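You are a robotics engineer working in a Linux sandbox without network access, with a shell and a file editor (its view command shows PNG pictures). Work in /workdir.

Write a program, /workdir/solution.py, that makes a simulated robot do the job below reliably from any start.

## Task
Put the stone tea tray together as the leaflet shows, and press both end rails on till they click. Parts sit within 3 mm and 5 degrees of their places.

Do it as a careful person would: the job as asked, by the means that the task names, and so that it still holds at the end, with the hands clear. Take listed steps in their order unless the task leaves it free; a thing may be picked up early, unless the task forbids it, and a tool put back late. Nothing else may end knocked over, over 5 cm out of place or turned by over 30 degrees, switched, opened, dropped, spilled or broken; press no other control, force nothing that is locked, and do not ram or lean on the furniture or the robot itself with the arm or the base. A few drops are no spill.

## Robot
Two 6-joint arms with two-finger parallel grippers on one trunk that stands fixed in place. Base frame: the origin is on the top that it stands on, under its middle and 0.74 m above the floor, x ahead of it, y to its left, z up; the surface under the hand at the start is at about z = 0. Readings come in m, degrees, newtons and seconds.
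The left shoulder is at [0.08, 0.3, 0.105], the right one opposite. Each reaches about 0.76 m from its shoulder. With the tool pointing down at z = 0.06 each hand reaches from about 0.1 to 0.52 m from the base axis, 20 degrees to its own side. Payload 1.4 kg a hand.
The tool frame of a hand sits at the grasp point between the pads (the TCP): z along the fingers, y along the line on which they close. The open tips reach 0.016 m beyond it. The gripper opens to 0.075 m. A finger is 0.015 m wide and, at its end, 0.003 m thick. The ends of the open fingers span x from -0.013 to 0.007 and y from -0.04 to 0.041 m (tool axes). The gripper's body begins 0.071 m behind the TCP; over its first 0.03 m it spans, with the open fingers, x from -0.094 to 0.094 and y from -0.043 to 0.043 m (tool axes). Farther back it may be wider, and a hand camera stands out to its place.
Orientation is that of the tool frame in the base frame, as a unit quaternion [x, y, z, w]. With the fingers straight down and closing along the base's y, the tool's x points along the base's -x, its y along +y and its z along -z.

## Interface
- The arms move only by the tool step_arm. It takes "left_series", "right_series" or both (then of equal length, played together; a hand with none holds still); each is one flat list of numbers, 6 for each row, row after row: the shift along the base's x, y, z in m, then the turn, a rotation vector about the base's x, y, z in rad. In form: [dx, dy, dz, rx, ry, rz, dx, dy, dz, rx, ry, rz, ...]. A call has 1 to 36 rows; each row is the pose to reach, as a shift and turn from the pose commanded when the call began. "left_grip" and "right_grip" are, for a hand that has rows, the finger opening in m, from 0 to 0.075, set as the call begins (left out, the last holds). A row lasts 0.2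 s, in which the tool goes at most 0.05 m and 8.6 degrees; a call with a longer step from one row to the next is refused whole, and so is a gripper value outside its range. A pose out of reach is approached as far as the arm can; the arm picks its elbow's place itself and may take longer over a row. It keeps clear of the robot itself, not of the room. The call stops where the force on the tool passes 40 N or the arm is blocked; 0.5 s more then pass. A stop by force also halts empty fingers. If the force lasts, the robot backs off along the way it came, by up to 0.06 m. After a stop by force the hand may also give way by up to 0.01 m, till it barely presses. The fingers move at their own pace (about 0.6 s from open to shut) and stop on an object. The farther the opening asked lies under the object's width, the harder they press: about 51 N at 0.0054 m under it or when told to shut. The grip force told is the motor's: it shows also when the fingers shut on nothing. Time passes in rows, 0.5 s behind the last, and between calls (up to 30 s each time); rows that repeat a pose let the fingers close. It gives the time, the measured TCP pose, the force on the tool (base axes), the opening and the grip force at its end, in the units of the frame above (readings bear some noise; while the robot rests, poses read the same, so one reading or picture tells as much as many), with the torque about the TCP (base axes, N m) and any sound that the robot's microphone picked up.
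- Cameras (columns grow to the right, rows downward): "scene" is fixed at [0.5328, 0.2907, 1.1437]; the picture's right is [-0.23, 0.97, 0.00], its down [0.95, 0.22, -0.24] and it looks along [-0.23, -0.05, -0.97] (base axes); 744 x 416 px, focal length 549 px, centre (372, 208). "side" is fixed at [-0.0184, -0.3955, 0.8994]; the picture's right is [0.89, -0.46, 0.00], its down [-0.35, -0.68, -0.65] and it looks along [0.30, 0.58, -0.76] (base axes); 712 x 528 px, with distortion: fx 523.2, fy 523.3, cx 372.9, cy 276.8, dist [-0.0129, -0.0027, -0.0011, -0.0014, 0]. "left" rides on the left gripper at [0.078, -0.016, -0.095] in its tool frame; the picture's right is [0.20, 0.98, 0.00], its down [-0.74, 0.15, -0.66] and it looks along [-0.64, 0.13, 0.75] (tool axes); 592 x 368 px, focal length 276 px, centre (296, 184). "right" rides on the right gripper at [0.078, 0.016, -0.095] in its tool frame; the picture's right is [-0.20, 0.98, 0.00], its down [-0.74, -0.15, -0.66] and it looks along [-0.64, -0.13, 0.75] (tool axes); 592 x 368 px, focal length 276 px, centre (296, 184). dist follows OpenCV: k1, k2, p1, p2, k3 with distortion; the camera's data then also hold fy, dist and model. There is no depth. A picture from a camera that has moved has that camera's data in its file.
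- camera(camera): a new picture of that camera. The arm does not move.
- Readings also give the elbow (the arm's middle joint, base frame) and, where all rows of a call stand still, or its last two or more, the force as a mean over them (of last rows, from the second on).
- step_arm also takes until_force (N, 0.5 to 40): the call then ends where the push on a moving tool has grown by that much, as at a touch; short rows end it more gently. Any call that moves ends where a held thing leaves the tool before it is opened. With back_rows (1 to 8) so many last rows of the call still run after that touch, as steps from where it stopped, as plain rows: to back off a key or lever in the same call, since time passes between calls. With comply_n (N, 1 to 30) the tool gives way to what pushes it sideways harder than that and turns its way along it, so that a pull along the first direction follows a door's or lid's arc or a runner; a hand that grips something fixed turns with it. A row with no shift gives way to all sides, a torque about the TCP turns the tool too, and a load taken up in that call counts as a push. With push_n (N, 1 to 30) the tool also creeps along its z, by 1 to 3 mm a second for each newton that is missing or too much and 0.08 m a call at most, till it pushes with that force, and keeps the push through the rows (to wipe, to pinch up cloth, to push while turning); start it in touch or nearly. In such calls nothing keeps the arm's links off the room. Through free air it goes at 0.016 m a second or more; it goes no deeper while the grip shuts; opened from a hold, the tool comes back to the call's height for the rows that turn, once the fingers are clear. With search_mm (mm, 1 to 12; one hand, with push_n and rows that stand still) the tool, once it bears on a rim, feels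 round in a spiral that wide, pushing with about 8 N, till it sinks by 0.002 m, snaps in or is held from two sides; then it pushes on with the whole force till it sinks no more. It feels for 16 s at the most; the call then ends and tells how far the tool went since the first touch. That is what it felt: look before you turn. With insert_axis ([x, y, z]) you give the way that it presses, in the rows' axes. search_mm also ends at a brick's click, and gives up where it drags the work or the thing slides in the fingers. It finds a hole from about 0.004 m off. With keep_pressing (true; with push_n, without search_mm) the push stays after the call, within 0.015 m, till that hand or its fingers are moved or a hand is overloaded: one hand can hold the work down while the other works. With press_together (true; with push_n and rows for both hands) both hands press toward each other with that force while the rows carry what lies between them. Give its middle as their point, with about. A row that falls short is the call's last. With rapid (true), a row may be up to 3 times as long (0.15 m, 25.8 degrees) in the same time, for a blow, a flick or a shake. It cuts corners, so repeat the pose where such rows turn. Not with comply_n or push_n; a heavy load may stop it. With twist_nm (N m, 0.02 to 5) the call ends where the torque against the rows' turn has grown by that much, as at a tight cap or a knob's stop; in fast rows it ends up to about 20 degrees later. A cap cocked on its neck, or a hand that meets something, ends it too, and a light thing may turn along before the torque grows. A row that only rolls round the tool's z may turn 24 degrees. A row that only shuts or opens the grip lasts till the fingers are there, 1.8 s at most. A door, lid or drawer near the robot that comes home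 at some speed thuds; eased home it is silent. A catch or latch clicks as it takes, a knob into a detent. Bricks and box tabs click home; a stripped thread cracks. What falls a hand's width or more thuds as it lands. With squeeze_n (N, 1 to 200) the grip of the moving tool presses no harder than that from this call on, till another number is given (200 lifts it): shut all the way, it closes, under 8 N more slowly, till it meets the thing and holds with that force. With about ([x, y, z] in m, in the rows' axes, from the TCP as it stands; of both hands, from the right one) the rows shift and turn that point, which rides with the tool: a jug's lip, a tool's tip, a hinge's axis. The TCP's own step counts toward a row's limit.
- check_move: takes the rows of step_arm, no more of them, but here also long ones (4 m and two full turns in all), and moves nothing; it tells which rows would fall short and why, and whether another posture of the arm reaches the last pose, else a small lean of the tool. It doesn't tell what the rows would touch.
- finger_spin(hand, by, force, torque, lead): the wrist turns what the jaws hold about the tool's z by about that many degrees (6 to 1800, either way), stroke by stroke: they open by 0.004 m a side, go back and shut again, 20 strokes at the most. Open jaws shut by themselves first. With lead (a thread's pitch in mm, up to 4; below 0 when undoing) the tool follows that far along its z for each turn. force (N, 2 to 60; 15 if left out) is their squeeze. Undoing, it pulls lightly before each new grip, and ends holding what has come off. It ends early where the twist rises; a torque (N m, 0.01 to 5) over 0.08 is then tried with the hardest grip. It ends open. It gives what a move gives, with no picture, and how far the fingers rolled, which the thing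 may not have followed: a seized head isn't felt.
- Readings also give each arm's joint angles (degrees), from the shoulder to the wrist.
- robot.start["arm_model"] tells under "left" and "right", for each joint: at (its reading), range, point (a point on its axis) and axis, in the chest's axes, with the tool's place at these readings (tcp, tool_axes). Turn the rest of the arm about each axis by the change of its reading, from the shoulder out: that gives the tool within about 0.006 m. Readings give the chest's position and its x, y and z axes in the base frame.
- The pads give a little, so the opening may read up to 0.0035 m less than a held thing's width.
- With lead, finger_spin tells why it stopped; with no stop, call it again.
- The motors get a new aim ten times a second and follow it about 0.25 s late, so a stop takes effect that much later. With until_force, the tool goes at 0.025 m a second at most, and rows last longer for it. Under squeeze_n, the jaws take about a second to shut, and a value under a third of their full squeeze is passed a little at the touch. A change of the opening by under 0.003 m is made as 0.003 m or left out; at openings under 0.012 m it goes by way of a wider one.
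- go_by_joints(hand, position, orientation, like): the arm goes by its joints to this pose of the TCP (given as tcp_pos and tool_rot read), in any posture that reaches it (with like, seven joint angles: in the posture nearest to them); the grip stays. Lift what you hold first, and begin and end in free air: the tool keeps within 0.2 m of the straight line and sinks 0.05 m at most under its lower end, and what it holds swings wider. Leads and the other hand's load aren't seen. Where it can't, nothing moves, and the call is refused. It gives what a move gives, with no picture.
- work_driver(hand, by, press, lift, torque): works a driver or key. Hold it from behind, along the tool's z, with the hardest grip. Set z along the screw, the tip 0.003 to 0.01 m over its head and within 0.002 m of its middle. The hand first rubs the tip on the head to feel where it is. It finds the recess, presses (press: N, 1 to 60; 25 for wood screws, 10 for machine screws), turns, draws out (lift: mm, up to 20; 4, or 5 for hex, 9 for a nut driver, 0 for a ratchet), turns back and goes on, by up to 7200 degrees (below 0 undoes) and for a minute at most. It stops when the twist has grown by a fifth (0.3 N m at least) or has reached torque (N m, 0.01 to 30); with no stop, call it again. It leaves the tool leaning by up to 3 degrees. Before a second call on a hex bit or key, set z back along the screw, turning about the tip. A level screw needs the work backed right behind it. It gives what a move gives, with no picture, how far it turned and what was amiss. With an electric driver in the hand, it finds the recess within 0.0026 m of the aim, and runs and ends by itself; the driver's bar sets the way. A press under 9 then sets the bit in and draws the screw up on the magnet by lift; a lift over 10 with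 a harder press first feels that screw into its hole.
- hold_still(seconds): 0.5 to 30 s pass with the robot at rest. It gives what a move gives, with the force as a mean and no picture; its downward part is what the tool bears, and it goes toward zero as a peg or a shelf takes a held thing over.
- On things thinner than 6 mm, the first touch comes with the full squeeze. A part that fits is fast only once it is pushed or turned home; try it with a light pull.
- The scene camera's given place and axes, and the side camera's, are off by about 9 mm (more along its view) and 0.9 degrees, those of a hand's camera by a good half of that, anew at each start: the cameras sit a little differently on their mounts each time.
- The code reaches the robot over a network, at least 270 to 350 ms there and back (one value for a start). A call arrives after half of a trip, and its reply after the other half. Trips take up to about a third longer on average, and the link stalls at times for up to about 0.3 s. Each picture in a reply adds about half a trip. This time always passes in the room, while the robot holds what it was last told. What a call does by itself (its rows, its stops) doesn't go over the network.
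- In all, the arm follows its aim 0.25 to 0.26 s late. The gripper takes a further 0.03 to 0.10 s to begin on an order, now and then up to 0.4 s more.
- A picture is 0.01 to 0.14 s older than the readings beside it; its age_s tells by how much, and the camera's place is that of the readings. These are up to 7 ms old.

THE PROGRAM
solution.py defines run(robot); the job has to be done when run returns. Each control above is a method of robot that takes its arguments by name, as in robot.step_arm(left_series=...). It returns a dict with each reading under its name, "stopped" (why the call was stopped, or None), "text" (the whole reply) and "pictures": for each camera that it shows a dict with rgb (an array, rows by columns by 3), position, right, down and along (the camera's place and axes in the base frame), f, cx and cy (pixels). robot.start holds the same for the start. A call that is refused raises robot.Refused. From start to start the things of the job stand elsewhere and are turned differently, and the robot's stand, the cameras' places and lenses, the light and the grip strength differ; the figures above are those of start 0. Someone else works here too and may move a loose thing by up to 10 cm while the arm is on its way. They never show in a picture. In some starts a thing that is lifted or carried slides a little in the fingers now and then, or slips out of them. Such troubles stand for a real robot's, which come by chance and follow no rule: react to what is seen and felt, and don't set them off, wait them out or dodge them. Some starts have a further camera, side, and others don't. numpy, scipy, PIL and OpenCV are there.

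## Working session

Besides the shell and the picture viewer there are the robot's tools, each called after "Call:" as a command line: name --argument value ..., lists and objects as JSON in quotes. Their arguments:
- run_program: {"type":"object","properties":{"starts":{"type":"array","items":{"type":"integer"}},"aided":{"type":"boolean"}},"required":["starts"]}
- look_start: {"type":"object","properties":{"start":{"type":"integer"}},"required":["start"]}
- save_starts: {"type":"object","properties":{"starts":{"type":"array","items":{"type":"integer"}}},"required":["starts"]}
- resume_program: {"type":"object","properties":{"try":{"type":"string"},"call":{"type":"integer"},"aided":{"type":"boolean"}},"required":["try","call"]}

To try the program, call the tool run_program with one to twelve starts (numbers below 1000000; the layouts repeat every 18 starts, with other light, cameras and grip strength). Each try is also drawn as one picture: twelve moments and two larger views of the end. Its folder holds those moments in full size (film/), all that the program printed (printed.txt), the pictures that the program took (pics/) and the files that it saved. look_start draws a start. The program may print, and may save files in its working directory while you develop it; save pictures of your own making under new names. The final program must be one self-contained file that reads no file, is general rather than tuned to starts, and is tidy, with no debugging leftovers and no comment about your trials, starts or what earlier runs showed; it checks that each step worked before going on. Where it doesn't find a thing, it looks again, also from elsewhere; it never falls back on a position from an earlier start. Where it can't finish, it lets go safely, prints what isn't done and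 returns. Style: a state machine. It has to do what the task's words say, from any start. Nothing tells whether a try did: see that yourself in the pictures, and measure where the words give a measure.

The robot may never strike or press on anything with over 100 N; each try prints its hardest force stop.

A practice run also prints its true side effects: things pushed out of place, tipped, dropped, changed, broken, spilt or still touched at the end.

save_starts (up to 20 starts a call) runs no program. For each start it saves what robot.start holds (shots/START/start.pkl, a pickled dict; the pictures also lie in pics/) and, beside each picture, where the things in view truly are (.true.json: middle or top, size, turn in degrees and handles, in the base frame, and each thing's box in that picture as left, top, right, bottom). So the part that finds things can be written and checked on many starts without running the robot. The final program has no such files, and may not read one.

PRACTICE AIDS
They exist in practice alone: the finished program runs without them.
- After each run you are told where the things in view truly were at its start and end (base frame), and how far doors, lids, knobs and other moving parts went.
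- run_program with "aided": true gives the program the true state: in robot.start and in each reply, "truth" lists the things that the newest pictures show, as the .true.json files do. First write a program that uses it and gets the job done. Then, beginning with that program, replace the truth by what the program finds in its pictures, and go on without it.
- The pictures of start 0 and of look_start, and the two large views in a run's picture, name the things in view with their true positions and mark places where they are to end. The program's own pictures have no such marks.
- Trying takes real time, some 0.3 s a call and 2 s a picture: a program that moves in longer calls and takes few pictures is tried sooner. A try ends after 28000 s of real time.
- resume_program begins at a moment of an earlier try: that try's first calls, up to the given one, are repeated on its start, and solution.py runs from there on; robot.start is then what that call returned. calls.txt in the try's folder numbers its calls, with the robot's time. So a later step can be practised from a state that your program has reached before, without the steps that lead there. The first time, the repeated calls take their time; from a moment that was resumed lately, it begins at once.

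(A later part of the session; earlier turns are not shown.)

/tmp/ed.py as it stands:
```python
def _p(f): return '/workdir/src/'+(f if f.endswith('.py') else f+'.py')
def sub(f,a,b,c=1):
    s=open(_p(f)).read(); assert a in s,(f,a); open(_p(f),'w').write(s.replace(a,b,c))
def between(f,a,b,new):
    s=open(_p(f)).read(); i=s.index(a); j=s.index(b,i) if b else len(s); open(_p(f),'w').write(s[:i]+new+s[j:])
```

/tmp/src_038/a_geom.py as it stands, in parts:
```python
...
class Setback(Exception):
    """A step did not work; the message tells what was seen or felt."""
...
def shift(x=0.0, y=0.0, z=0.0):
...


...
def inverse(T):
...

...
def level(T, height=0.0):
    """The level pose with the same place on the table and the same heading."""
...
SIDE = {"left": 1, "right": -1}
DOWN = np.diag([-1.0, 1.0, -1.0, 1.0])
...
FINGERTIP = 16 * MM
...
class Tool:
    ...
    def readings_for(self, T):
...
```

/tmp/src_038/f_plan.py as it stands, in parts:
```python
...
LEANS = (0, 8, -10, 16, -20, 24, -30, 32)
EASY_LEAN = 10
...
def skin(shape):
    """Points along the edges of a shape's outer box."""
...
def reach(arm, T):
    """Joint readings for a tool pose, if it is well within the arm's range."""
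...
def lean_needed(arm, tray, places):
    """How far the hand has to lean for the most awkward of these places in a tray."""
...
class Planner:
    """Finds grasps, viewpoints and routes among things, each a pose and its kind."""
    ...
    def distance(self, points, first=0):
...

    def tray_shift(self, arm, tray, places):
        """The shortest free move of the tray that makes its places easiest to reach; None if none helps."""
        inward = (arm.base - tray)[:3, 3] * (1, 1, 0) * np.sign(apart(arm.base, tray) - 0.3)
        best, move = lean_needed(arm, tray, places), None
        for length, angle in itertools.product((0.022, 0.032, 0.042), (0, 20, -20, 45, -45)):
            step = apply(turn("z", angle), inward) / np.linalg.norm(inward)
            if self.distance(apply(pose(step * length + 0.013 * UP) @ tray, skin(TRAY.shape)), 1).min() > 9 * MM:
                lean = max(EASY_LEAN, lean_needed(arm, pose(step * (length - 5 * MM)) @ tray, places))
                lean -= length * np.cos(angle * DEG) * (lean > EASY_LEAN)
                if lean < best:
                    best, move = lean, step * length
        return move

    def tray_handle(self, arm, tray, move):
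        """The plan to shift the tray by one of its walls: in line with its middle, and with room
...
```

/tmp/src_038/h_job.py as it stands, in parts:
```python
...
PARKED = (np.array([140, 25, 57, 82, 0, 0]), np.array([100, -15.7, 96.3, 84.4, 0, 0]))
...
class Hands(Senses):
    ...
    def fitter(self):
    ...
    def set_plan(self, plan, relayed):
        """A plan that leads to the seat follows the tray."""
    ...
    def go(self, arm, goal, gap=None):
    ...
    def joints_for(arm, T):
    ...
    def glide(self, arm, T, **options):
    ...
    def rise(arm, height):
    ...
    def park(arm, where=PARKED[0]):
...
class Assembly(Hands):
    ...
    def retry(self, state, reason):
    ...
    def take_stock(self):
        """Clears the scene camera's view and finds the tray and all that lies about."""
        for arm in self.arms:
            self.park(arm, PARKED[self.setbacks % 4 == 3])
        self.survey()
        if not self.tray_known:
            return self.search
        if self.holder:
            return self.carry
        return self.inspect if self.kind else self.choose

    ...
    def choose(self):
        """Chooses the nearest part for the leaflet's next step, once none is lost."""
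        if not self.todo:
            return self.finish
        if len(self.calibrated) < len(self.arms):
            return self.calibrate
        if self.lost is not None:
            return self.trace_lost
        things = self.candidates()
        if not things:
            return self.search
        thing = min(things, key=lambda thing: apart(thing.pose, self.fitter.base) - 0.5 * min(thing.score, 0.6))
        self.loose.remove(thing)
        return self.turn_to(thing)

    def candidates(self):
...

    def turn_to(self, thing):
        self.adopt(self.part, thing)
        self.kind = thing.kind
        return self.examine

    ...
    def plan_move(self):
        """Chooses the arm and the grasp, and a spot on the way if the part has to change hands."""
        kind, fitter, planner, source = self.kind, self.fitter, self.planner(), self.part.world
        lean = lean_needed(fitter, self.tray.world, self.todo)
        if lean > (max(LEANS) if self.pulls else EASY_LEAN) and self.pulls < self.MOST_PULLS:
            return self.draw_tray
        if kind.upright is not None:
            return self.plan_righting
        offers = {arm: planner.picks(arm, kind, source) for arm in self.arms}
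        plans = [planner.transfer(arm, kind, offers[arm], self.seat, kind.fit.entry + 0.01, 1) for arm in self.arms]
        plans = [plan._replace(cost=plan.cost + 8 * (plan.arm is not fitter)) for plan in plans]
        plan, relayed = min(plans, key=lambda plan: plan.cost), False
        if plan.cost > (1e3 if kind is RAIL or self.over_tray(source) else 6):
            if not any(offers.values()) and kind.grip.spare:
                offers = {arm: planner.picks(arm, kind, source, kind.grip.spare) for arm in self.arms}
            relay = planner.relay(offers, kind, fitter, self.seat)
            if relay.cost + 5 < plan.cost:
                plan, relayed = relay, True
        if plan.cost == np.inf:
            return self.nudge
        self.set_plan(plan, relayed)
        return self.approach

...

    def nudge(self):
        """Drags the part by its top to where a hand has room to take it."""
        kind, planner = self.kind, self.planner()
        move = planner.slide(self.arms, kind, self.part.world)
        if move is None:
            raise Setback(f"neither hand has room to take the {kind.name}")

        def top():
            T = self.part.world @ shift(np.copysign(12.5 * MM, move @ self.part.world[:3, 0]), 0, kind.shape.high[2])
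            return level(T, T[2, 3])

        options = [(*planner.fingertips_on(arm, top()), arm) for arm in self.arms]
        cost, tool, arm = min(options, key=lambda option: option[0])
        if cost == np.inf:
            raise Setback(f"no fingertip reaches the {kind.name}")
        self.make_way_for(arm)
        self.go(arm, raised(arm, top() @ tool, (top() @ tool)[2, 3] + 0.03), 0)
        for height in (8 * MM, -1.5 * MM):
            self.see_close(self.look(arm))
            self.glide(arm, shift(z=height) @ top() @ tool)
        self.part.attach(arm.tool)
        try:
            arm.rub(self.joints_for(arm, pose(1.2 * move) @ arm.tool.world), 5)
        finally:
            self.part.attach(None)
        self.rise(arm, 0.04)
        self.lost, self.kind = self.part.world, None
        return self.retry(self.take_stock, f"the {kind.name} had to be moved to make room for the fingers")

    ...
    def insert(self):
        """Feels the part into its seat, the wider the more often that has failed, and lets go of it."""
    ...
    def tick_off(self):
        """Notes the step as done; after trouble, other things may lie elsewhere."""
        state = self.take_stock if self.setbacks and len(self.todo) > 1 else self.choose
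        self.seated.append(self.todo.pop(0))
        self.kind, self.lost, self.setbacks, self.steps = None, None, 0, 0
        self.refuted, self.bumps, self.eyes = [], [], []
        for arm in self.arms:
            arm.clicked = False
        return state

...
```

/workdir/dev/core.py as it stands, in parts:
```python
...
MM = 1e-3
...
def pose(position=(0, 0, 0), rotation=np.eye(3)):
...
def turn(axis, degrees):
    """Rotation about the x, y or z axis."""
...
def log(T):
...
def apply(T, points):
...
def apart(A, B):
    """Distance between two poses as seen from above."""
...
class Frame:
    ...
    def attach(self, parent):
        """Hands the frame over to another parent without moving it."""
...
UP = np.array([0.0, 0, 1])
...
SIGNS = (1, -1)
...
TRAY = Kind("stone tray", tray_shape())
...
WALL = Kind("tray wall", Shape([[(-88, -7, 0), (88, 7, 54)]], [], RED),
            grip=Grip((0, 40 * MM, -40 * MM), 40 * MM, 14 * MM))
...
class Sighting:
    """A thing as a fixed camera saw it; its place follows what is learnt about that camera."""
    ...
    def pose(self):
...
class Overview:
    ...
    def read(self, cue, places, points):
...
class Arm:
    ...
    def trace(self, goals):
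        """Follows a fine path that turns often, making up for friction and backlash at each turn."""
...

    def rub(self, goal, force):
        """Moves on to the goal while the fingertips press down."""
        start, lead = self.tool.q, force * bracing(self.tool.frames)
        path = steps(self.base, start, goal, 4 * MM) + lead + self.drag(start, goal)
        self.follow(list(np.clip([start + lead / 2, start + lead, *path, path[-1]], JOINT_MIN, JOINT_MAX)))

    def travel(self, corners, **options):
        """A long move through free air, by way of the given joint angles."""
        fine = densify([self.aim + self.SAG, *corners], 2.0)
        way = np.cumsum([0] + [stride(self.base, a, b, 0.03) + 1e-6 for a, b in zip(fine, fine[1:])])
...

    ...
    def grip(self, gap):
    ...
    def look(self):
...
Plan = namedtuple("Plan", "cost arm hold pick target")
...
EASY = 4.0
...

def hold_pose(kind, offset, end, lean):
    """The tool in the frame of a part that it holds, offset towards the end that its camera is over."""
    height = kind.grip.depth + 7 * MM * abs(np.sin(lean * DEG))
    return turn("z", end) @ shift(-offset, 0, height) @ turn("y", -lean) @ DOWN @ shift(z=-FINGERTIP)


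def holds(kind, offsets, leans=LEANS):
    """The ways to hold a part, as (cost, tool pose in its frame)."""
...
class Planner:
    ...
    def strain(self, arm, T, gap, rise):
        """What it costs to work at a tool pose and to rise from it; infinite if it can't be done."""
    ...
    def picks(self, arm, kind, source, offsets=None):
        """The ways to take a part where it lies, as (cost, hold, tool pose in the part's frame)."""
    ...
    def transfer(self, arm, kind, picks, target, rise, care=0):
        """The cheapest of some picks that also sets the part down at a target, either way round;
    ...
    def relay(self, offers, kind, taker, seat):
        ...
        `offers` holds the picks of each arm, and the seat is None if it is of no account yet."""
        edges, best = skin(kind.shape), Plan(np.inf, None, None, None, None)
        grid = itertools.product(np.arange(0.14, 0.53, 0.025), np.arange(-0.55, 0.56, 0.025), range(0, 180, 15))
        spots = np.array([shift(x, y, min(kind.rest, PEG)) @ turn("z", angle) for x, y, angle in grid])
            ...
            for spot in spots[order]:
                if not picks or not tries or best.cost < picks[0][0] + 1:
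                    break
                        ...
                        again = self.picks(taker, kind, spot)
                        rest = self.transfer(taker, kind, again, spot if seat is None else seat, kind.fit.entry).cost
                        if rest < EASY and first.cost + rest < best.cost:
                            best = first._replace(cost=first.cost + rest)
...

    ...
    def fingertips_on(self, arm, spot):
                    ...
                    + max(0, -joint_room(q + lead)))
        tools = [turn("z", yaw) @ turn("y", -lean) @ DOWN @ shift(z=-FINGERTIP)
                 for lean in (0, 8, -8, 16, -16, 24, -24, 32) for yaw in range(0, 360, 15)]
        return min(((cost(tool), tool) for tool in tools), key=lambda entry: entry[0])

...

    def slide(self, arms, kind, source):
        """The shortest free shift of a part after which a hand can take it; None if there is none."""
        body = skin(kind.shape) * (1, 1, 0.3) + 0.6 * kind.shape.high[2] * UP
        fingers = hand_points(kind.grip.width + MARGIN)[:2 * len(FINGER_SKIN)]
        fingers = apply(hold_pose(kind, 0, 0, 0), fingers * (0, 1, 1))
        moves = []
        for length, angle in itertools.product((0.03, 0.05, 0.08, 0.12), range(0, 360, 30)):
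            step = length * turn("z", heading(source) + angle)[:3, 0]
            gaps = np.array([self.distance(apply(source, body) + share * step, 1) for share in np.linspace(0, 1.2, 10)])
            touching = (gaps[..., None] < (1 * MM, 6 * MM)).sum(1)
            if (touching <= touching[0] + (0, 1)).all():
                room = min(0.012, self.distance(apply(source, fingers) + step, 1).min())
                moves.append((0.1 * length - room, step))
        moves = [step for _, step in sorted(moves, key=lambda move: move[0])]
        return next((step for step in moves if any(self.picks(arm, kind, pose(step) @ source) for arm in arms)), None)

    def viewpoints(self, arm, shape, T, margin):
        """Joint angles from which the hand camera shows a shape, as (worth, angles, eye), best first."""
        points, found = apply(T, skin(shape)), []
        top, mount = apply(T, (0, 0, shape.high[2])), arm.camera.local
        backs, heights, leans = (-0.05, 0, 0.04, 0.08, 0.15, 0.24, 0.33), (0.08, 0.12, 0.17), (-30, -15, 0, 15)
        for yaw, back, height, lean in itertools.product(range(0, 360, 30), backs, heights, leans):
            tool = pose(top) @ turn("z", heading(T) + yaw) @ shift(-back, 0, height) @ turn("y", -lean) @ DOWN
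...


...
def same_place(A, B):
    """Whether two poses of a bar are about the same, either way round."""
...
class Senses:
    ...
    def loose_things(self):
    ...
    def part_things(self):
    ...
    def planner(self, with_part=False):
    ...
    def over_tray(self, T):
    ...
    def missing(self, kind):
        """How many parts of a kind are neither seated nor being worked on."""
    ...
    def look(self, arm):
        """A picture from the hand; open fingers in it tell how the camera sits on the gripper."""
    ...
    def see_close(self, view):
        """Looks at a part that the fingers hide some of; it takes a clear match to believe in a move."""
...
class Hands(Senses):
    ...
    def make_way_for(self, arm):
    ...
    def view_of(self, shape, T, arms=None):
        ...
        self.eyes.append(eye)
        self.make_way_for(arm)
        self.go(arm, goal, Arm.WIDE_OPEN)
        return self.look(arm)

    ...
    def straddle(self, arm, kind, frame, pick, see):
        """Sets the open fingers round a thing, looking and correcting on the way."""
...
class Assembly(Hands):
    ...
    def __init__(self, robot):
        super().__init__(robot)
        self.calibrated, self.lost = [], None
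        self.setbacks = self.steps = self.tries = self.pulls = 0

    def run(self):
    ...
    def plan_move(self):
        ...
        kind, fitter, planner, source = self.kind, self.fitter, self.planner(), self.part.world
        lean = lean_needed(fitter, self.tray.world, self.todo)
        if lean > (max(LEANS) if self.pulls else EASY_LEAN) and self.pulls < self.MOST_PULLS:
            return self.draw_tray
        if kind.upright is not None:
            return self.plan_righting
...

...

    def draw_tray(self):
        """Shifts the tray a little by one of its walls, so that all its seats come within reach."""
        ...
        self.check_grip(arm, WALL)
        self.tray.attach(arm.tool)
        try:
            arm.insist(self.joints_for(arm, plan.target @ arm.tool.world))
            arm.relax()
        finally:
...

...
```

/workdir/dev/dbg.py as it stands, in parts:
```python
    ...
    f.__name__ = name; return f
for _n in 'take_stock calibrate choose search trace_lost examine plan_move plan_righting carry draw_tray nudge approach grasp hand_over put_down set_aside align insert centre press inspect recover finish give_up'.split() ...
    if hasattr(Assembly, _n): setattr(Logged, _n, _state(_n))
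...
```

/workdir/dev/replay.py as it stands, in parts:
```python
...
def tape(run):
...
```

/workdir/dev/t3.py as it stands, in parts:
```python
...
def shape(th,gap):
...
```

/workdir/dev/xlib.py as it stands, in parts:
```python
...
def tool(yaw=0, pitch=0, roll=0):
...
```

```bash
cd /workdir; sed -n 140,232p src/b_shapes.py
```

```text
    along: tuple = (0, 1)
    across: tuple = (0, 1)
    about: tuple = (0, 1)


@dataclass
class Fit:
    """How a part goes in: the tray guides it from `entry` above its seat, and it comes to rest
    at `rest` with `play` to each side."""
    entry: float
    rest: float
    play: float
    strokes: tuple


@dataclass(eq=False)
class Kind:
    """A sort of thing, the height at which it lies about, and its seats in the tray. A part that
    has fallen over is a kind of its own, with the pose of the `upright` part in its frame."""
    name: str
    shape: Shape
    wood: str = None
    rest: float = 0
    grip: Grip = None
    fit: Fit = None
    seats: list = ()
    upright: np.ndarray = None


def notches(*numbers):
    return [shift(0, (number - 4) * 25 * MM, 41 * MM) for number in numbers]


def crosswise(x, z):
    return [shift(s * x * MM, 0, z * MM) @ turn("z", 90) for s in SIGNS]


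PAN_FIT = Fit(46 * MM, 0, 3 * MM, (Stroke(0, (48, 48, 0)), Stroke(7, (37, 37, 0), (1.5, 7), (1.5, 5))))
BEARER_FIT = Fit(24 * MM, 0, 0.5 * MM, (Stroke(0, (26, 30, -2.5)),
                                        Stroke(21, (21.5, 29, -2.5), across=(3.2, 7)),
                                        Stroke(14, (17, 28, -2.5), across=(4.5, 7)),
                                        Stroke(3, (17, 26, 2)),
                                        Stroke(18, (13, 16, 1.5), about=(1.1, 7))))
SLAT_FIT = Fit(13 * MM, 0, 1 * MM, (Stroke(0, (15, 19, -4)),
                                    Stroke(3, (8, 18, -4)),
                                    Stroke(3, (8, 17, 3)),
                                    Stroke(4, (8, 9, 3)),
                                    Stroke(16, (0, 2, 0), across=(2, 7), about=(0.5, 11))))
RAIL_FIT = Fit(11 * MM, 1.5 * MM, 0.4 * MM, (Stroke(0, (11.5, 18, -1.3)),
                                             Stroke(64, (5, 18, -1.3), (4.2, 7), (3, 30)),
                                             Stroke(3, (4, 13, -0.5)),
                                             Stroke(32, (2, 3, 0), (0.9, 5), about=(1.2, 8))))
BEARER_GRIP = Grip((37.5 * MM,), 4 * MM, 12 * MM, (-37.5 * MM, 62.5 * MM, -62.5 * MM))
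SLAT_GRIP = Grip((0,), 3.5 * MM, 13 * MM, (45 * MM, -45 * MM, 95 * MM, -95 * MM))
RAIL_GRIP = Grip((45 * MM, 70 * MM, -45 * MM, -70 * MM), 4 * MM, 30 * MM)
HAND = Kind("hand", Shape([[(-34, -22, -12), (11, 22, 20)], [(-55, -31, -35), (11, 31, -12)],
                           [(-75, -41, -60), (12, 41, -35)], [(-99, -50, -200), (20, 50, -60)],
                           [(20, -41, -133), (111, 41, -80)]], [], RED))
BUMP = Kind("unseen obstacle", Shape([[(-10, -2, 0), (10, 2, 30)]], [], RED))
TRAY = Kind("stone tray", tray_shape())
LEAFLET = Kind("leaflet", Shape([[(0, -210, 0), (120, 210, 330)]], [], BLUE))
WALL = Kind("tray wall", Shape([[(-88, -7, 0), (88, 7, 54)]], [], RED),
            grip=Grip((0, 40 * MM, -40 * MM), 40 * MM, 14 * MM))
WALLS = [shift(y=s * 95 * MM) for s in SIGNS] + crosswise(128, 0)
BLOCK = Kind("rail block", bar_shape(110, 40, 14, 0, YELLOW, 1), "pale")
PAN = Kind("drip pan", pan_shape(), None, 0, Grip((0,), 6 * MM, 8 * MM), PAN_FIT, [shift(z=8.3 * MM)])
BEARER = Kind("bearer", bearer_shape(), "pale", 0, BEARER_GRIP, BEARER_FIT, crosswise(70, 30))
PALE_SLAT = Kind("pale slat", bar_shape(240, 13, 13, 0, YELLOW, 1), "pale", 0, SLAT_GRIP, SLAT_FIT,
                 notches(1, 3, 4, 5, 7))
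DARK_SLAT = Kind("dark slat", bar_shape(240, 13, 13, 0.15, RED, -1), "dark", 0, SLAT_GRIP, SLAT_FIT, notches(2, 6))
RAIL = Kind("end rail", bar_shape(204, 30, 12, 0.35, RED, -1), "dark", 13 * MM, RAIL_GRIP, RAIL_FIT, crosswise(120, 54))
LEAFLET_STEPS = (PAN, BEARER, PALE_SLAT, DARK_SLAT, RAIL)


def fallen(kind, shape, roll):
    """The postures of a part that has rolled on to its side or its back."""
    width, height = (shape.high - shape.low)[1:]
    upright = shift(z=height / 2) @ turn("x", roll) @ shift(z=-(width if roll == 90 else height) / 2)
    grip = Grip(kind.grip.offsets + kind.grip.spare, max(3 * MM, height - 12 * MM), width)
    lying = Kind(kind.name, shape, kind.wood, 0, grip, kind.fit, upright=upright)
    return [(lying, turn("z", end)) for end in range(0, 360, 2 * roll)]


def tipped(side):
    """A rail that leans on its pegs and one long edge."""
    return shift(0, side * 11 * MM) @ turn("x", -side * 42) @ shift(0, -side * 15 * MM)


POSTURES = {kind: [(kind, shift(z=kind.rest / 2))] for kind in LEAFLET_STEPS}
POSTURES[BEARER] += fallen(BEARER, comb_shape(), 90) + fallen(BEARER, bar_shape(191, 12, 19, 0, YELLOW, 1), 180)
POSTURES[RAIL] += [(RAIL, tipped(side)) for side in SIGNS]
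POSTURES[RAIL] += fallen(RAIL, bar_shape(204, 12, 30, 0.35, RED, -1, [(95 * s, 13, 15) for s in SIGNS]), 90)
POSTURES[RAIL] += fallen(RAIL, bar_shape(204, 30, 12, 0.35, RED, -1, [(95 * s, 0, 20) for s in SIGNS]), 180)
```

```bash
cd /workdir; for r in runs/03[368]_start*; do echo $r $(grep -c "DRAW_TRAY" $r/log.txt) pulls: $(grep -c "insist left" $r/log.txt) $(grep "   plan end rail" $r/log.txt | awk '{print $6,$8,"lean",$10}' | tr '\n' ';'); done
```

```text
runs/033_start100 0 pulls: 0 left 0.4 lean 0;left 0.8 lean 0;
runs/033_start101 0 pulls: 0 left 0.5 lean 0;left 0.3 lean 0;
runs/033_start102 0 pulls: 0 right 14.5 lean 16;left 0.5 lean 0;
runs/033_start103 0 pulls: 0 left 1.8 lean 0;left 0.3 lean 0;
runs/033_start104 0 pulls: 0 left 5.4 lean 0;left 0.3 lean 0;
runs/033_start105 0 pulls: 0 left 0.5 lean 0;left 0.4 lean 0;
runs/033_start106 0 pulls: 0 left 4.4 lean 0;left 0.3 lean 0;
runs/033_start107 0 pulls: 0 left 5.7 lean 0;left 0.5 lean 0;
runs/033_start108 0 pulls: 0 left 5.8 lean 0;left 0.2 lean 0;
runs/033_start109 0 pulls: 0 left 3.3 lean 8;left 0.5 lean 0;
runs/033_start110 0 pulls: 0 left 4.2 lean lean;left 0.7 lean 0;left 0.3 lean 0;
runs/033_start111 0 pulls: 0 left 0.4 lean 0;left 1.5 lean 8;
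runs/036_start112 1 pulls: 12 left 14.4 lean 30;left 0.4 lean 0;
runs/036_start113 0 pulls: 0 left 2.5 lean 0;left 0.2 lean 0;
runs/036_start114 1 pulls: 11 right 2.6 lean 0;right 2.3 lean 0;
runs/036_start115 0 pulls: 0 left 5.7 lean 0;left 2.3 lean 0;
runs/036_start116 0 pulls: 0 left 7.2 lean 16;left 1.0 lean 0;
runs/036_start117 0 pulls: 0 left 4.2 lean 0;left 0.2 lean 0;
runs/036_start118 0 pulls: 0 left 0.4 lean 0;left 0.8 lean 0;
runs/036_start119 0 pulls: 0 left 0.5 lean 0;left 0.3 lean 0;
runs/036_start120 0 pulls: 0 left 5.9 lean 8;left 5.6 lean 8;left 5.3 lean 8;left 1.9 lean 8;right 4.1 lean lean;left 0.2 lean 0;
runs/036_start121 0 pulls: 0 left 0.5 lean 0;left 0.4 lean 0;
runs/036_start122 0 pulls: 0 left 6.4 lean 10;left 0.3 lean 0;left 0.3 lean 0;
runs/036_start123 0 pulls: 0 left 0.5 lean 0;left 0.4 lean 0;
runs/038_start124 0 pulls: 0 left 3.6 lean 0;left 0.7 lean 0;
runs/038_start125 0 pulls: 0 left 4.6 lean 0;left 0.6 lean 0;
runs/038_start126 0 pulls: 0 left 5.1 lean 0;left 0.2 lean 0;
runs/038_start127 0 pulls: 0 left 3.4 lean 8;left 0.5 lean 0;
runs/038_start128 0 pulls: 0 left 5.5 lean 0;left 0.2 lean 0;left 0.3 lean 0;
runs/038_start129 0 pulls: 0 left 0.4 lean 0;left 1.5 lean 8;
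runs/038_start130 4 pulls: 9
runs/038_start131 0 pulls: 0 left 1.5 lean 0;left 0.3 lean 0;
runs/038_start132 1 pulls: 10 right 4.6 lean 10;right 0.5 lean 0;
runs/038_start133 0 pulls: 0 left 6.6 lean 0;left 2.3 lean 0;
runs/038_start134 0 pulls: 0 left 7.2 lean 16;left 0.6 lean 0;
runs/038_start135 0 pulls: 0 left 4.7 lean 0;left 0.2 lean 0;
```

```bash
cd /workdir; sed -n 1,30p dev/stuck.py; sed -n 24,56p runs/038_start130/log.txt | cut -c1-200; ls runs | wc -l; du -sh runs; df -h /workdir | tail -1
```

```text
import pickle, sys, numpy as np, glob, re
def load(run):
    f=open(f'runs/{run}/tape.pkl','rb'); out=[]
    try:
        while True:
            o=pickle.load(f)
            if 'refused' not in o: o.pop('pictures',None); out.append(o)
    except EOFError: return out
for d in sorted(glob.glob('runs/'+sys.argv[1])):
    run=d.split('/')[1]; L=open(d+'/log.txt').read().split('\n'); T=None
    for l in L:
        m=re.match(r'(\d+) \d+ +stroke \((17, 28), -2.5\) h ([\d.]+) ?(STUCK)?',l)
        if m:
            T=T or load(run); n=int(m[1]); row=[]
            for k in (n-1,n):
                tr=T[k].get('truth') or []
                tray=[t for t in tr if t['name']=='stone tea tray']; b=[t for t in tr if 'bearer' in t['name']]
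                if not tray or not b: row.append('-'); continue
                tray=tray[0]; b=max(b,key=lambda t:t['centre'][2]); a=np.radians(tray['yaw']); R=np.array([[np.cos(a),np.sin(a)],[-np.sin(a),np.cos(a)]])
                p=R@(np.array(b['centre'][:2])-tray['centre'][:2])*1e3
                row.append('x %.1f y %.1f z %.0f yaw %d tilt %d'%(abs(p[0])-70,p[1],b['centre'][2]*1e3-39.5,(b['yaw']-tray['yaw']+90)%180-90,b['tilt']))
            hand=[h for h in ('left','right') if h+'_series' in T[n]['call'][1]][0]
            print(run[-3:],n,m[3],m[4] or '     ',' | '.join(row),np.round(T[n][hand+'_joint angles']).astype(int)[[0,1,3,4,5,6]])
45 151     drip pan OK q0.88/1.0/104 [-1.5  3.   1.5  0.1 -0.1 -0.1] true-est [-4.7  2.8  0.8  0.4]
45 151 PLAN_MOVE
45 151 DRAW_TRAY
47 156     stone tray OK q0.94/1.0/98 [-0.9 -0.1 -0.3  0.   0.1 -0.2] true-est [-4.3  3.2  1.4  0.4]
48 158       glide [-0.4 -1.2 -7. ] miss [0.1 0.8 1.4] dq [-0.2  1.2 -0.1  0.   0.1 -0. ] err [ 0.15 -0.23 -0.01  0.05 -0.04  0.01]
49 158     stone tray OK q0.91/1.0/102 [ 0.4  1.2  0.1  0.  -0.   0.1] true-est [-4.1  3.2  1.3  0.4]
50 161       glide [  0.2   0.2 -27.2] miss [-0.8  0.4  0.5] dq [-0.   0.7  5.1 -5.7  0.1 -0. ] err [-0.09 -0.05 -0.02  0.23  0.21  0.01]
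51 161     stone tray OK q0.91/1.0/78 [ 0.  -0.2  0.1 -0.  -0.  -0. ] true-est [-4.2  3.2  1.4  0.4]
53 164       insist left [-14.3  16.1   0.2] lead [ 0.3 -0.6  0.9  0.1 -0.1 -0.4] q [-16.  28.  84.  62.   2.   5.] [3.3, -1.9, 0.9] 0.0139
54 165       insist left [-13.7  15.5   0.3] lead [ 0.9 -0.6  0.8  1.8 -0.1 -1.2] q [-16.  27.  86.  60.   2.   5.] [2.5, -3.2, 1.2] 0.0139
55 167       insist left [-12.4  14.5   0.2] lead [ 1.4 -0.6  0.9  3.9  0.6 -2. ] q [-16.  26.  88.  59.   1.   5.] [3.7, -6.2, -0.1] 0.0141
56 168       insist left [-11.7  13.7   0.5] lead [ 2.  -0.8  1.   6.4  1.8 -2.7] q [-15.  25.  89.  57.   0.   4.] [5.4, -9.5, -0.2] 0.0143
57 170       insist left [-11.6  13.2   0.3] lead [ 2.4 -0.8  1.1  8.8  3.  -3.4] q [-15.  25.  89.  57.   0.   4.] [7.3, -12.2, -0.6] 0.0143
58 171       insist left [-10.7  11.3   0.7] lead [ 2.6 -0.9  1.1 11.   4.3 -3.6] q [-15.  25.  89.  58.  -0.   4.] [6.0, -11.8, -3.1] 0.0143
59 172       insist left [-8.8  7.4  0.2] lead [ 2.5 -0.9  1.1 12.5  5.3 -3.6] q [-15.  25.  89.  58.   0.   3.] [6.5, -12.9, -3.1] 0.0143
60 174       insist left [-6.7  3.7 -0. ] lead [ 2.3 -0.9  1.1 13.5  5.9 -3.6] q [-14.  25.  89.  59.   1.   3.] [6.7, -11.5, -3.6] 0.0141
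61 175       insist left [-3.5 -0.1 -0.1] lead [ 2.1 -0.9  1.2 13.7  5.8 -3.9] q [-14.  25.  89.  60.   2.   4.] [5.5, -9.8, -4.4] 0.0141
64 182       glide [-0.  0. 30.] miss [ 0.7 -0.5 -0.6] dq [ 0.  -0.8 -5.7  6.5 -0.  -0. ] err [-0.04  0.31 -0.32  0.12 -0.01  0.02]
64 182 TAKE_STOCK
67 192     stone tray OK q0.89/0.9/302 [-0.9 -0.8 -0.2 -0.  -0.1 -0.1] true-est [-3.9  2.7  1.2  0.4]
67 192    survey leaflet drip(392,340,4|119) pale(396,-452,151|118) pale(450,-359,1|118) pale(401,-64,175|118) pale(397,-150,175|118) pale(392,-199,0|117) bear(395,465,3|115) bear(331,535,18|114) dark
67 192 CHOOSE
67 192 EXAMINE
70 204     drip pan OK q0.91/1.0/109 [-0.8  2.5  1.2 -0.1 -0.1 -0.9] true-est [-4.4  2.2  0.8  0.8]
70 204 PLAN_MOVE
70 204 DRAW_TRAY
70 204 PLAN_MOVE
70 204 DRAW_TRAY
70 204 PLAN_MOVE
70 204 DRAW_TRAY
70 204 PLAN_MOVE
70 204 APPROACH
70 204    plan drip pan left cost 0.5  lean 0 off 0 roll 0 at [390. 343.   0.]
128
8.0G	runs
/dev/vda        252G   11G   71G  13% /
```

```bash
cd /workdir; cat > /tmp/jumps.py <<'EOF'
import pickle, sys, numpy as np, glob, re
def load(run):
    f=open(f'{run}/tape.pkl','rb'); out=[]
    try:
        while True:
            o=pickle.load(f)
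            if 'refused' not in o: o.pop('pictures',None); out.append(o)
    except EOFError: return out
for d in sorted(glob.glob('runs/0[23]*_start*')):
    try: T=load(d); L=open(d+'/log.txt').read().split('\n')
    except Exception: continue
    last=None
    for n,o in enumerate(T):
        tr=[t for t in o.get('truth') or [] if t['name']=='stone tea tray']
        if not tr: continue
        c=np.array(tr[0]['centre'][:2])
        if last is not None and np.linalg.norm(c-last[1])>0.008:
            st=[l.split()[2] for l in L if len(l.split())==3 and l.split()[2].isupper() and int(l.split()[0])<=n-1][-1:]
            done=sum(1 for l in L if l.endswith('INSERT') and int(l.split()[0])<n)
            print(d[5:],'calls',last[0],n,'t %.0f'%o.get('time',0),(last[1]*1e3).round(),((c-last[1])*1e3).round(),st,'inserts',done)
        last=(n,c)
EOF
time python3 /tmp/jumps.py
```

```text
026_start4 calls 55 56 t 174 [406.  99.] [-9.  2.] ['DRAW_TRAY'] inserts 0
026_start4 calls 56 57 t 176 [397. 101.] [-15.   6.] ['DRAW_TRAY'] inserts 0
026_start4 calls 57 58 t 177 [382. 107.] [-8.  3.] ['DRAW_TRAY'] inserts 0
026_start6 calls 11 12 t 47 [ 409. -203.] [-47.  25.] ['CALIBRATE'] inserts 0
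027_start24 calls 52 53 t 161 [ 402. -203.] [-8.  0.] ['DRAW_TRAY'] inserts 0
027_start24 calls 53 54 t 163 [ 394. -203.] [-11.  -1.] ['DRAW_TRAY'] inserts 0
028_start22 calls 56 57 t 172 [406.  99.] [-9.  3.] ['DRAW_TRAY'] inserts 0
032_start60 calls 53 54 t 163 [ 401. -203.] [-10.   0.] ['DRAW_TRAY'] inserts 0
033_start103 calls 32 33 t 115 [411. 151.] [47. 22.] ['CALIBRATE'] inserts 0
036_start112 calls 56 57 t 184 [407. 101.] [-4.  8.] ['DRAW_TRAY'] inserts 0
036_start114 calls 44 45 t 153 [ 409. -203.] [-45.  23.] ['DRAW_TRAY'] inserts 0
036_start114 calls 54 55 t 169 [ 362. -179.] [-10.   0.] ['DRAW_TRAY'] inserts 0
038_start132 calls 53 54 t 166 [ 401. -203.] [-9. -1.] ['DRAW_TRAY'] inserts 0
real	0m9.631s
user	0m4.933s
sys	0m1.883s
```

```bash
cd /workdir; cat > /tmp/e1.py <<'EOF'
exec(open('/tmp/ed.py').read())
sub('h_job','''        lean = lean_needed(fitter, self.tray.world, self.todo)
        if lean > (max(LEANS) if self.pulls else EASY_LEAN) and self.pulls < self.MOST_PULLS:
            return self.draw_tray
''','''        if self.plan_pull():
            return self.draw_tray
''')
between('h_job','''    def draw_tray(self):''','''        self.make_way_for(arm)
        self.straddle(arm, WALL''','''    def plan_pull(self):
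        """Plans to shift the tray, if seats are awkward to reach and there is room for it by now."""
        arm, tray = self.fitter, self.tray.world
        if len(self.pulls) < self.MOST_PULLS and lean_needed(arm, tray, self.todo) > EASY_LEAN * (1 + bool(self.pulls)):
            move = Planner(self.loose_things() + self.part_things()).tray_shift(arm, tray, self.todo, sum(self.pulls))
            if move is not None:
                self.plan = self.planner(with_part=True).tray_handle(arm, tray, move)
                return self.plan.cost < np.inf
        return False

    def draw_tray(self):
        """Shifts the tray a little by one of its walls, so that all its seats come within reach."""
        arm, plan = self.plan.arm, self.plan
''')
sub('h_job','''        self.tray.attach(arm.tool)
        try:
''','''        self.tray.attach(arm.tool)
        self.pulls.append(plan.target[:3, 3])
        try:
''')
sub('h_job','''        self.calibrated, self.lost = [], None
        self.setbacks = self.steps = self.tries = self.pulls = 0
''','''        self.calibrated, self.pulls, self.lost = [], [], None
        self.setbacks = self.steps = self.tries = 0
''')
between('f_plan','''    def tray_shift(''','''                lean = max(EASY_LEAN''','''    def tray_shift(self, arm, tray, places, moved):
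        """The shortest free move of the tray that makes its places easiest to reach; None if none helps.
        Together with what it has `moved` already, it stays near its place unless a seat is out of reach."""
        inward = (arm.base - tray)[:3, 3] * (1, 1, 0) * np.sign(apart(arm.base, tray) - 0.3)
        best, move = lean_needed(arm, tray, places), None
        for length, angle in itertools.product((0.022, 0.032, 0.042), (0, 20, -20, 45, -45)):
            step = apply(turn("z", angle), inward) / np.linalg.norm(inward)
            room = self.distance(apply(pose(step * length + 0.013 * UP) @ tray, skin(TRAY.shape)), 1).min()
            if room > 9 * MM and (np.linalg.norm(moved + step * length) < 0.046 or best > max(LEANS)):
''')
EOF
python3 /tmp/e1.py; grep -n "def tray_shift" -A17 src/f_plan.py; cat /tmp/stop.py
```

```text
227:    def tray_shift(self, arm, tray, places, moved):
228-        """The shortest free move of the tray that makes its places easiest to reach; None if none helps.
229-        Together with what it has `moved` already, it stays near its place unless a seat is out of reach."""
230-        inward = (arm.base - tray)[:3, 3] * (1, 1, 0) * np.sign(apart(arm.base, tray) - 0.3)
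231-        best, move = lean_needed(arm, tray, places), None
232-        for length, angle in itertools.product((0.022, 0.032, 0.042), (0, 20, -20, 45, -45)):
233-            step = apply(turn("z", angle), inward) / np.linalg.norm(inward)
234-            room = self.distance(apply(pose(step * length + 0.013 * UP) @ tray, skin(TRAY.shape)), 1).min()
235-            if room > 9 * MM and (np.linalg.norm(moved + step * length) < 0.046 or best > max(LEANS)):
236-                lean = max(EASY_LEAN, lean_needed(arm, pose(step * (length - 5 * MM)) @ tray, places))
237-                lean -= length * np.cos(angle * DEG) * (lean > EASY_LEAN)
238-                if lean < best:
239-                    best, move = lean, step * length
240-        return move
241-
242-    def tray_handle(self, arm, tray, move):
243-        """The plan to shift the tray by one of its walls: in line with its middle, and with room
244-        for the wrist to brace itself."""
Logged.STOP = staticmethod(lambda s, name: s.setbacks > 6)
```

```bash
cd /workdir; cat > /tmp/n1.py <<'EOF'
import sys; sys.argv=['x','none']
exec(open('/workdir/dev/stuck.py').read().split('for d in')[0])
T=load('038_start130')
for a in (1038,1631,2230):
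  for n in range(a,a+7):
    o=T[n]; tr=[(t['centre'],t['yaw'],t['tilt']) for t in o.get('truth') or [] if t['name']=='end rail' and t['centre'][0]<0.18]
    h='left' if 'left' in str(o['call'][1].keys())+str(o['call'][1].get('camera')) else 'right'
    print(n,o['call'][0],h,o.get(h+'_tcp_pos'),o.get(h+'_force'),tr)
EOF
python3 /tmp/n1.py; grep -n "Sighting =" -A2 src/*.py; grep -n "class Sighting" -A8 src/*.py;  grep -l NUDGE runs/*/log.txt
```

```text
1038 camera right None None [([0.145, 0.123, 0.012], 172.0, 0)]
1039 step_arm right [0.139, 0.143, 0.0518] [0.2, 0.4, 0.2] [([0.145, 0.123, 0.012], 172.0, 0)]
1040 camera right None None [([0.145, 0.123, 0.012], 172.0, 0)]
1041 step_arm right [0.1393, 0.144, 0.0465] [0.3, 1.4, 2.2] [([0.145, 0.123, 0.012], 172.0, 0)]
1042 step_arm right [0.1411, 0.164, 0.0452] [-0.2, -2.9, 4.2] [([0.145, 0.125, 0.012], 172.0, 0)]
1043 step_arm right [0.1418, 0.1622, 0.0863] [0.6, -0.4, -0.2] [([0.145, 0.125, 0.012], 172.0, 0)]
1044 step_arm right [0.2001, -0.4437, 0.2158] [0.5, 1.3, -0.2] [([0.145, 0.125, 0.012], 172.0, 0)]
1631 camera right None None [([0.145, 0.125, 0.012], 172.0, 0)]
1632 step_arm right [0.1392, 0.1449, 0.0524] [-0.7, 2.7, 1.0] [([0.145, 0.125, 0.012], 172.0, 0)]
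1633 camera right None None [([0.145, 0.125, 0.012], 172.0, 0)]
1634 step_arm right [0.1402, 0.1444, 0.0465] [-0.3, -1.1, 1.3] [([0.145, 0.125, 0.012], 172.0, 0)]
1635 step_arm right [0.1421, 0.164, 0.0454] [-0.9, -2.9, 3.7] [([0.146, 0.126, 0.012], 172.0, 0)]
1636 step_arm right [0.1424, 0.1627, 0.0885] [-0.1, -2.5, 0.0] [([0.146, 0.127, 0.012], 172.0, 0)]
1637 step_arm right [0.2002, -0.4435, 0.2153] [0.0, 0.6, -0.7] [([0.146, 0.127, 0.012], 172.0, 0)]
2230 camera right None None [([0.146, 0.127, 0.012], 172.0, 0)]
2231 step_arm right [0.1398, 0.1473, 0.0525] [-0.4, 1.1, -0.4] [([0.146, 0.127, 0.012], 172.0, 0)]
2232 camera right None None [([0.146, 0.127, 0.012], 172.0, 0)]
2233 step_arm right [0.1401, 0.148, 0.0466] [-0.4, -0.6, 1.9] [([0.146, 0.127, 0.012], 172.0, 0)]
2234 step_arm right [0.1416, 0.1677, 0.0454] [-0.1, -3.4, 3.3] [([0.146, 0.128, 0.012], 172.0, 0)]
2235 step_arm right [0.1416, 0.1661, 0.0878] [-0.6, -0.8, -0.1] [([0.146, 0.128, 0.012], 172.0, 0)]
2236 step_arm left [0.0251, 0.4978, 0.2153] [-0.5, 0.6, 0.7] [([0.146, 0.128, 0.012], 172.0, 0)]
src/d_survey.py:9:class Sighting:
src/d_survey.py-10-    """A thing as a fixed camera saw it; its place follows what is learnt about that camera."""
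src/d_survey.py-11-
src/d_survey.py-12-    def __init__(self, kind, T, score=1.0, camera=None, to_camera=np.eye(4)):
src/d_survey.py-13-        self.kind, self.score, self.camera = kind, score, camera
src/d_survey.py-14-        self.seen, self.height = to_camera @ T, T[2, 3]
src/d_survey.py-15-
src/d_survey.py-16-    @property
src/d_survey.py-17-    def pose(self):
runs/031_start47/log.txt
runs/032_start57/log.txt
runs/032_start64/log.txt
runs/034_start64/log.txt
runs/035_start64/log.txt
runs/038_start130/log.txt
```

```bash
cd /workdir; cat > /tmp/n2.py <<'EOF'
import sys; sys.argv=['x','none']
exec(open('/workdir/dev/stuck.py').read().split('for d in')[0])
for run in '031_start47 032_start57 032_start64 034_start64 035_start64'.split():
  T=load(run); L=open(f'runs/{run}/log.txt').read().split('\n')
  for l in L:
    if 'had to be moved' in l:
      a=int(l.split()[0]); print(run,l)
      key='slat' if 'slat' in l else 'bearer' if 'bearer' in l else 'rail'
      for n in range(a-2,a+1):
        o=T[n]; h='left' if 'left' in str(o['call'][1].keys())+str(o['call'][1].get('camera')) else 'right'
        p=np.array(o[h+'_tcp_pos']); ts=[t for t in o.get('truth') or [] if key in t['name']]
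        t=min(ts,key=lambda t:np.linalg.norm(t['centre']-p)) if ts else None
        print('   ',n,h,p,o.get(h+'_force'),t and (t['centre'],t['yaw'],t['tilt']))
EOF
python3 /tmp/n2.py
```

```text
031_start47 717 2067 SETBACK the dark slat had to be moved to make room for the fingers
    715 left [0.337  0.1418 0.0745] [0.0, 0.9, 2.2] ([0.338, 0.162, 0.048], 89.0, 0)
    716 left [0.3544 0.1478 0.0688] [-6.8, 0.3, 4.9] ([0.365, 0.161, 0.05], 89.0, 50)
    717 left [0.3552 0.1466 0.1079] [2.3, -1.3, 0.1] ([0.365, 0.161, 0.05], 89.0, 52)
032_start64 462 1335 SETBACK the pale slat had to be moved to make room for the fingers
    460 left [0.3384 0.1752 0.0706] [0.1, 0.8, 2.5] ([0.339, 0.161, 0.048], -93.0, 0)
    461 left [0.35   0.1968 0.0701] [-0.6, -0.8, 4.7] ([0.339, 0.163, 0.047], -93.0, 0)
    462 left [0.35   0.1971 0.1102] [-1.3, -0.7, -0.1] ([0.339, 0.163, 0.048], -93.0, 0)
032_start64 479 1390 SETBACK the pale slat had to be moved to make room for the fingers
    477 left [0.3397 0.1776 0.0708] [1.1, -0.1, 2.5] ([0.339, 0.163, 0.047], -93.0, 0)
    478 left [0.351  0.1973 0.0696] [-2.0, -1.4, 4.4] ([0.339, 0.163, 0.047], -93.0, 0)
    479 left [0.3508 0.1978 0.1094] [0.8, 0.4, -0.3] ([0.339, 0.163, 0.048], -93.0, 0)
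032_start64 525 1522 SETBACK the pale slat had to be moved to make room for the fingers
    523 left [0.3396 0.1762 0.0705] [-0.2, 0.9, 1.3] ([0.339, 0.163, 0.048], -93.0, 0)
    524 left [0.3506 0.196  0.0696] [-1.9, -2.9, 4.6] ([0.34, 0.163, 0.047], -93.0, 0)
    525 left [0.3509 0.1958 0.1096] [1.0, -0.6, 0.8] ([0.34, 0.163, 0.048], -93.0, 0)
032_start64 757 2120 SETBACK the end rail had to be moved to make room for the fingers
    755 left [0.268  0.2209 0.0515] [0.0, 0.2, 11.4] ([0.287, 0.206, 0.01], 179.0, 41)
    756 left [0.2213 0.2517 0.0448] [1.6, 0.0, 0.4] ([0.215, 0.295, 0.007], -90.0, 0)
    757 left [0.2219 0.2517 0.0851] [-0.1, -0.1, 0.9] ([0.215, 0.295, 0.007], -90.0, 0)
035_start64 87 2530 SETBACK the end rail had to be moved to make room for the fingers
    85 left [0.2319 0.3426 0.0285] [1.7, 0.3, 1.9] ([0.199, 0.294, 0.007], -76.0, 0)
    86 left [0.2263 0.3459 0.0285] [0.7, -0.1, 0.7] ([0.197, 0.293, 0.007], -73.0, 0)
    87 left [0.2272 0.3466 0.0688] [0.0, -0.8, -1.2] ([0.196, 0.293, 0.007], -73.0, 0)
```

```bash
cd /workdir; cat > /tmp/e2.py <<'EOF'
exec(open('/tmp/ed.py').read())
between('f_plan','''    def slide(self''','''    def viewpoints(''','''    def slide(self, arms, kind, source):
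        """The plan for the shortest free push on one end of a part, after which a hand can take it."""
        body = apply(source, skin(kind.shape) * (1, 1, 0.3) + 0.6 * kind.shape.high[2] * UP)
        beside = Planner([*self.things, (source, kind)])
        for length, end in itertools.product((0.03, 0.05, 0.08, 0.12), SIGNS):
            way = -end * level(source)[:3, 0]
            gaps = np.array([self.distance(body + far * way, 1) for far in np.linspace(0, length + 0.01, 10)])
            touching = (gaps[..., None] < (1 * MM, 6 * MM)).sum(1)
            if (touching > touching[0] + (0, 1)).any():
                continue
            if not any(self.picks(arm, kind, pose(length * way) @ source, kind.grip.offsets + kind.grip.spare)
                       for arm in arms):
                continue
            behind = source @ shift(end * (kind.shape.high[0] + 0.02), 0, 5 * MM)
            move = pose((length + 0.016) * way)
            for lean, yaw, arm in itertools.product(LEANS, (0, 180, 90, 270), arms):
                T = level(behind, behind[2, 3]) @ fingers_down(yaw, lean)
                if beside.strain(arm, T, 0, 0.03) + self.strain(arm, move @ T, 0, 0.03) < np.inf:
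                    return Plan(length, arm, None, inverse(source) @ T, move)
        return None

''')
sub('f_plan','''def hold_pose(kind, offset, end, lean):''','''def fingers_down(yaw, lean):
    """The tool in a frame at its fingertips."""
    return turn("z", yaw) @ turn("y", -lean) @ DOWN @ shift(z=-FINGERTIP)


def hold_pose(kind, offset, end, lean):''')
sub('f_plan','''shift(-offset, 0, height) @ turn("y", -lean) @ DOWN @ shift(z=-FINGERTIP)''','''shift(-offset, 0, height) @ fingers_down(0, lean)''')
sub('f_plan','''        tools = [turn("z", yaw) @ turn("y", -lean) @ DOWN @ shift(z=-FINGERTIP)
                 for lean in (0, 8, -8, 16, -16, 24, -24, 32) for yaw in range(0, 360, 15)]
''','''        tools = [fingers_down(yaw, lean) for lean in (0, 8, -8, 16, -16, 24, -24, 32) for yaw in range(0, 360, 15)]
''')
sub('f_plan','''        edges, best = skin(kind.shape), Plan(np.inf, None, None, None, None)
''','''        edges, best, rise = skin(kind.shape), Plan(np.inf, None, None, None, None), kind.fit.entry + 0.01
        ways = [(cost, hold, hold) for cost, hold in holds(kind, kind.grip.offsets)]
        limit = EASY if seat is None else max(EASY, self.transfer(taker, kind, ways, seat, rise).cost + 2)
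''')
sub('f_plan','''                if not picks or not tries or best.cost < picks[0][0] + 1:''','''                if not picks or not tries or limit == np.inf or best.cost < picks[0][0] + limit - EASY + 1:''')
sub('f_plan','''                        rest = self.transfer(taker, kind, again, spot if seat is None else seat, kind.fit.entry).cost
                        if rest < EASY and''','''                        rest = self.transfer(taker, kind, again, spot if seat is None else seat, rise).cost
                        if rest < limit and''')
between('e_arm','''    def rub(self''','''    def travel(''','')
between('h_job','''    def nudge(self):''','''    def plan_pull(''','''    def put_off(self):
        """Turns to another part and another seat of the same step, which may make room for these."""
        self.awkward.append(self.part.world)
        self.todo.insert(self.missing(self.todo[0].kind), self.todo.pop(0))
        if self.over_tray(self.part.world) or all(self.is_awkward(thing) for thing in self.candidates()):
            return self.nudge
        self.loose.append(Sighting(self.kind, self.part.world))
        self.kind = None
        return self.choose

    def nudge(self):
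        """Pushes the part along by one end, to where a hand has room to take it."""
        kind, plan = self.kind, self.planner().slide(self.arms, self.kind, self.part.world)
        if plan is None:
            raise Setback(f"neither hand has room to take the {kind.name}")
        arm = plan.arm
        self.make_way_for(arm)
        self.go(arm, arm.tool.readings_for(shift(z=0.03) @ self.part.world @ plan.pick), 0)
        self.see_close(self.look(arm))
        start, move = self.part.world @ plan.pick, plan.target[:3, 3]
        self.glide(arm, start)
        self.lost, self.kind = pose(move) @ self.part.world, None
        arm.trace(np.array([self.joints_for(arm, pose(share * move) @ start) for share in np.linspace(0, 1, 25)]))
        self.rise(arm, 0.04)
        return self.retry(self.take_stock, f"the {kind.name} had to be moved to make room for the fingers")

''')
sub('h_job','''        if plan.cost == np.inf:
            return self.nudge
        self.set_plan(plan, relayed)''','''        if plan.cost == np.inf:
            return self.put_off
        self.set_plan(plan, relayed)''')
between('h_job','''    def plan_pull(self):''','''        self.make_way_for(arm)
        self.straddle(arm, WALL''','''    def plan_pull(self):
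        """The plan to shift the tray, if seats are awkward to reach and there is room for it by now."""
        arm, tray = self.fitter, self.tray.world
        if self.pulls >= self.MOST_PULLS or self.over_tray(self.part.world):
            return None
        if lean_needed(arm, tray, self.todo) <= EASY_LEAN * (1 + bool(self.pulls)):
            return None
        move = Planner(self.loose_things() + self.part_things()).tray_shift(arm, tray, self.todo, self.pulled)
        return None if move is None else self.planner(with_part=True).tray_handle(arm, tray, move)

    def draw_tray(self):
        """Shifts the tray a little by one of its walls, so that all its seats come within reach."""
        arm, plan, self.pulls = self.plan.arm, self.plan, self.pulls + 1
''')
sub('h_job','''        self.pulls.append(plan.target[:3, 3])
''','''        self.pulled = self.pulled + plan.target[:3, 3]
''')
sub('h_job','''        if self.plan_pull():
            return self.draw_tray
''','''        pull = self.plan_pull()
        if pull and pull.cost < np.inf:
            self.plan = pull
            return self.draw_tray
''')
sub('h_job','''        self.calibrated, self.pulls, self.lost = [], [], None
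        self.setbacks = self.steps = self.tries = 0
''','''        self.calibrated, self.awkward, self.lost, self.pulled = [], [], None, np.zeros(3)
        self.setbacks = self.steps = self.tries = self.pulls = 0
''')
sub('h_job','''        thing = min(things, key=lambda thing: apart(thing.pose, self.fitter.base) - 0.5 * min(thing.score, 0.6))
''','''        thing = min(things, key=lambda thing: apart(thing.pose, self.fitter.base) - 0.5 * min(thing.score, 0.6)
                    + self.is_awkward(thing))
''')
sub('h_job','''    def turn_to(self, thing):''','''    def is_awkward(self, thing):
        return any(same_place(thing.pose, T) for T in self.awkward)

    def turn_to(self, thing):''')
sub('h_job','''        self.refuted, self.bumps, self.eyes = [], [], []
''','''        self.refuted, self.awkward, self.bumps, self.eyes = [], [], [], []
''')
sub('h_job','''        for arm in self.arms:
            self.park(arm, PARKED[self.setbacks % 4 == 3])''','''        for arm in sorted(self.arms, key=lambda arm: SIDE[arm.hand] * arm.tool.q[0]):
            self.park(arm, PARKED[self.setbacks % 4 == 3])''')
EOF
python3 /tmp/e2.py; sed -i "s/plan_move plan_righting carry/plan_move put_off plan_righting carry/" dev/dbg.py; grep -n "def level" -A4 src/a_geom.py; grep -n "^SIDE\|^SIGNS" src/*.py; grep -n "def take_up" -A9 src/h_job.py
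```

```text
77:def level(T, height=0.0):
78-    """The level pose with the same place on the table and the same heading."""
79-    return shift(*T[:2, 3], height) @ turn("z", heading(T))
80-
81-
src/a_geom.py:99:SIDE = {"left": 1, "right": -1}
src/b_shapes.py:8:SIGNS = (1, -1)
321:    def take_up(self):
322-        """Goes on with a stray part, which may have fallen right into its seat."""
323-        end = 180 * (self.seat[:3, 0] @ self.part.world[:3, 0] < 0)
324-        self.set_plan(Plan(0, self.fitter, None, None, self.seat @ turn("z", end)), False)
325-        return self.inspect if self.kind.upright is None and self.near_seat(4 * MM, 4 * MM) else self.plan_move
326-
327-    # ---- getting hold of a part
328-
329-    def plan_move(self):
330-        """Chooses the arm and the grasp, and a spot on the way if the part has to change hands."""
```

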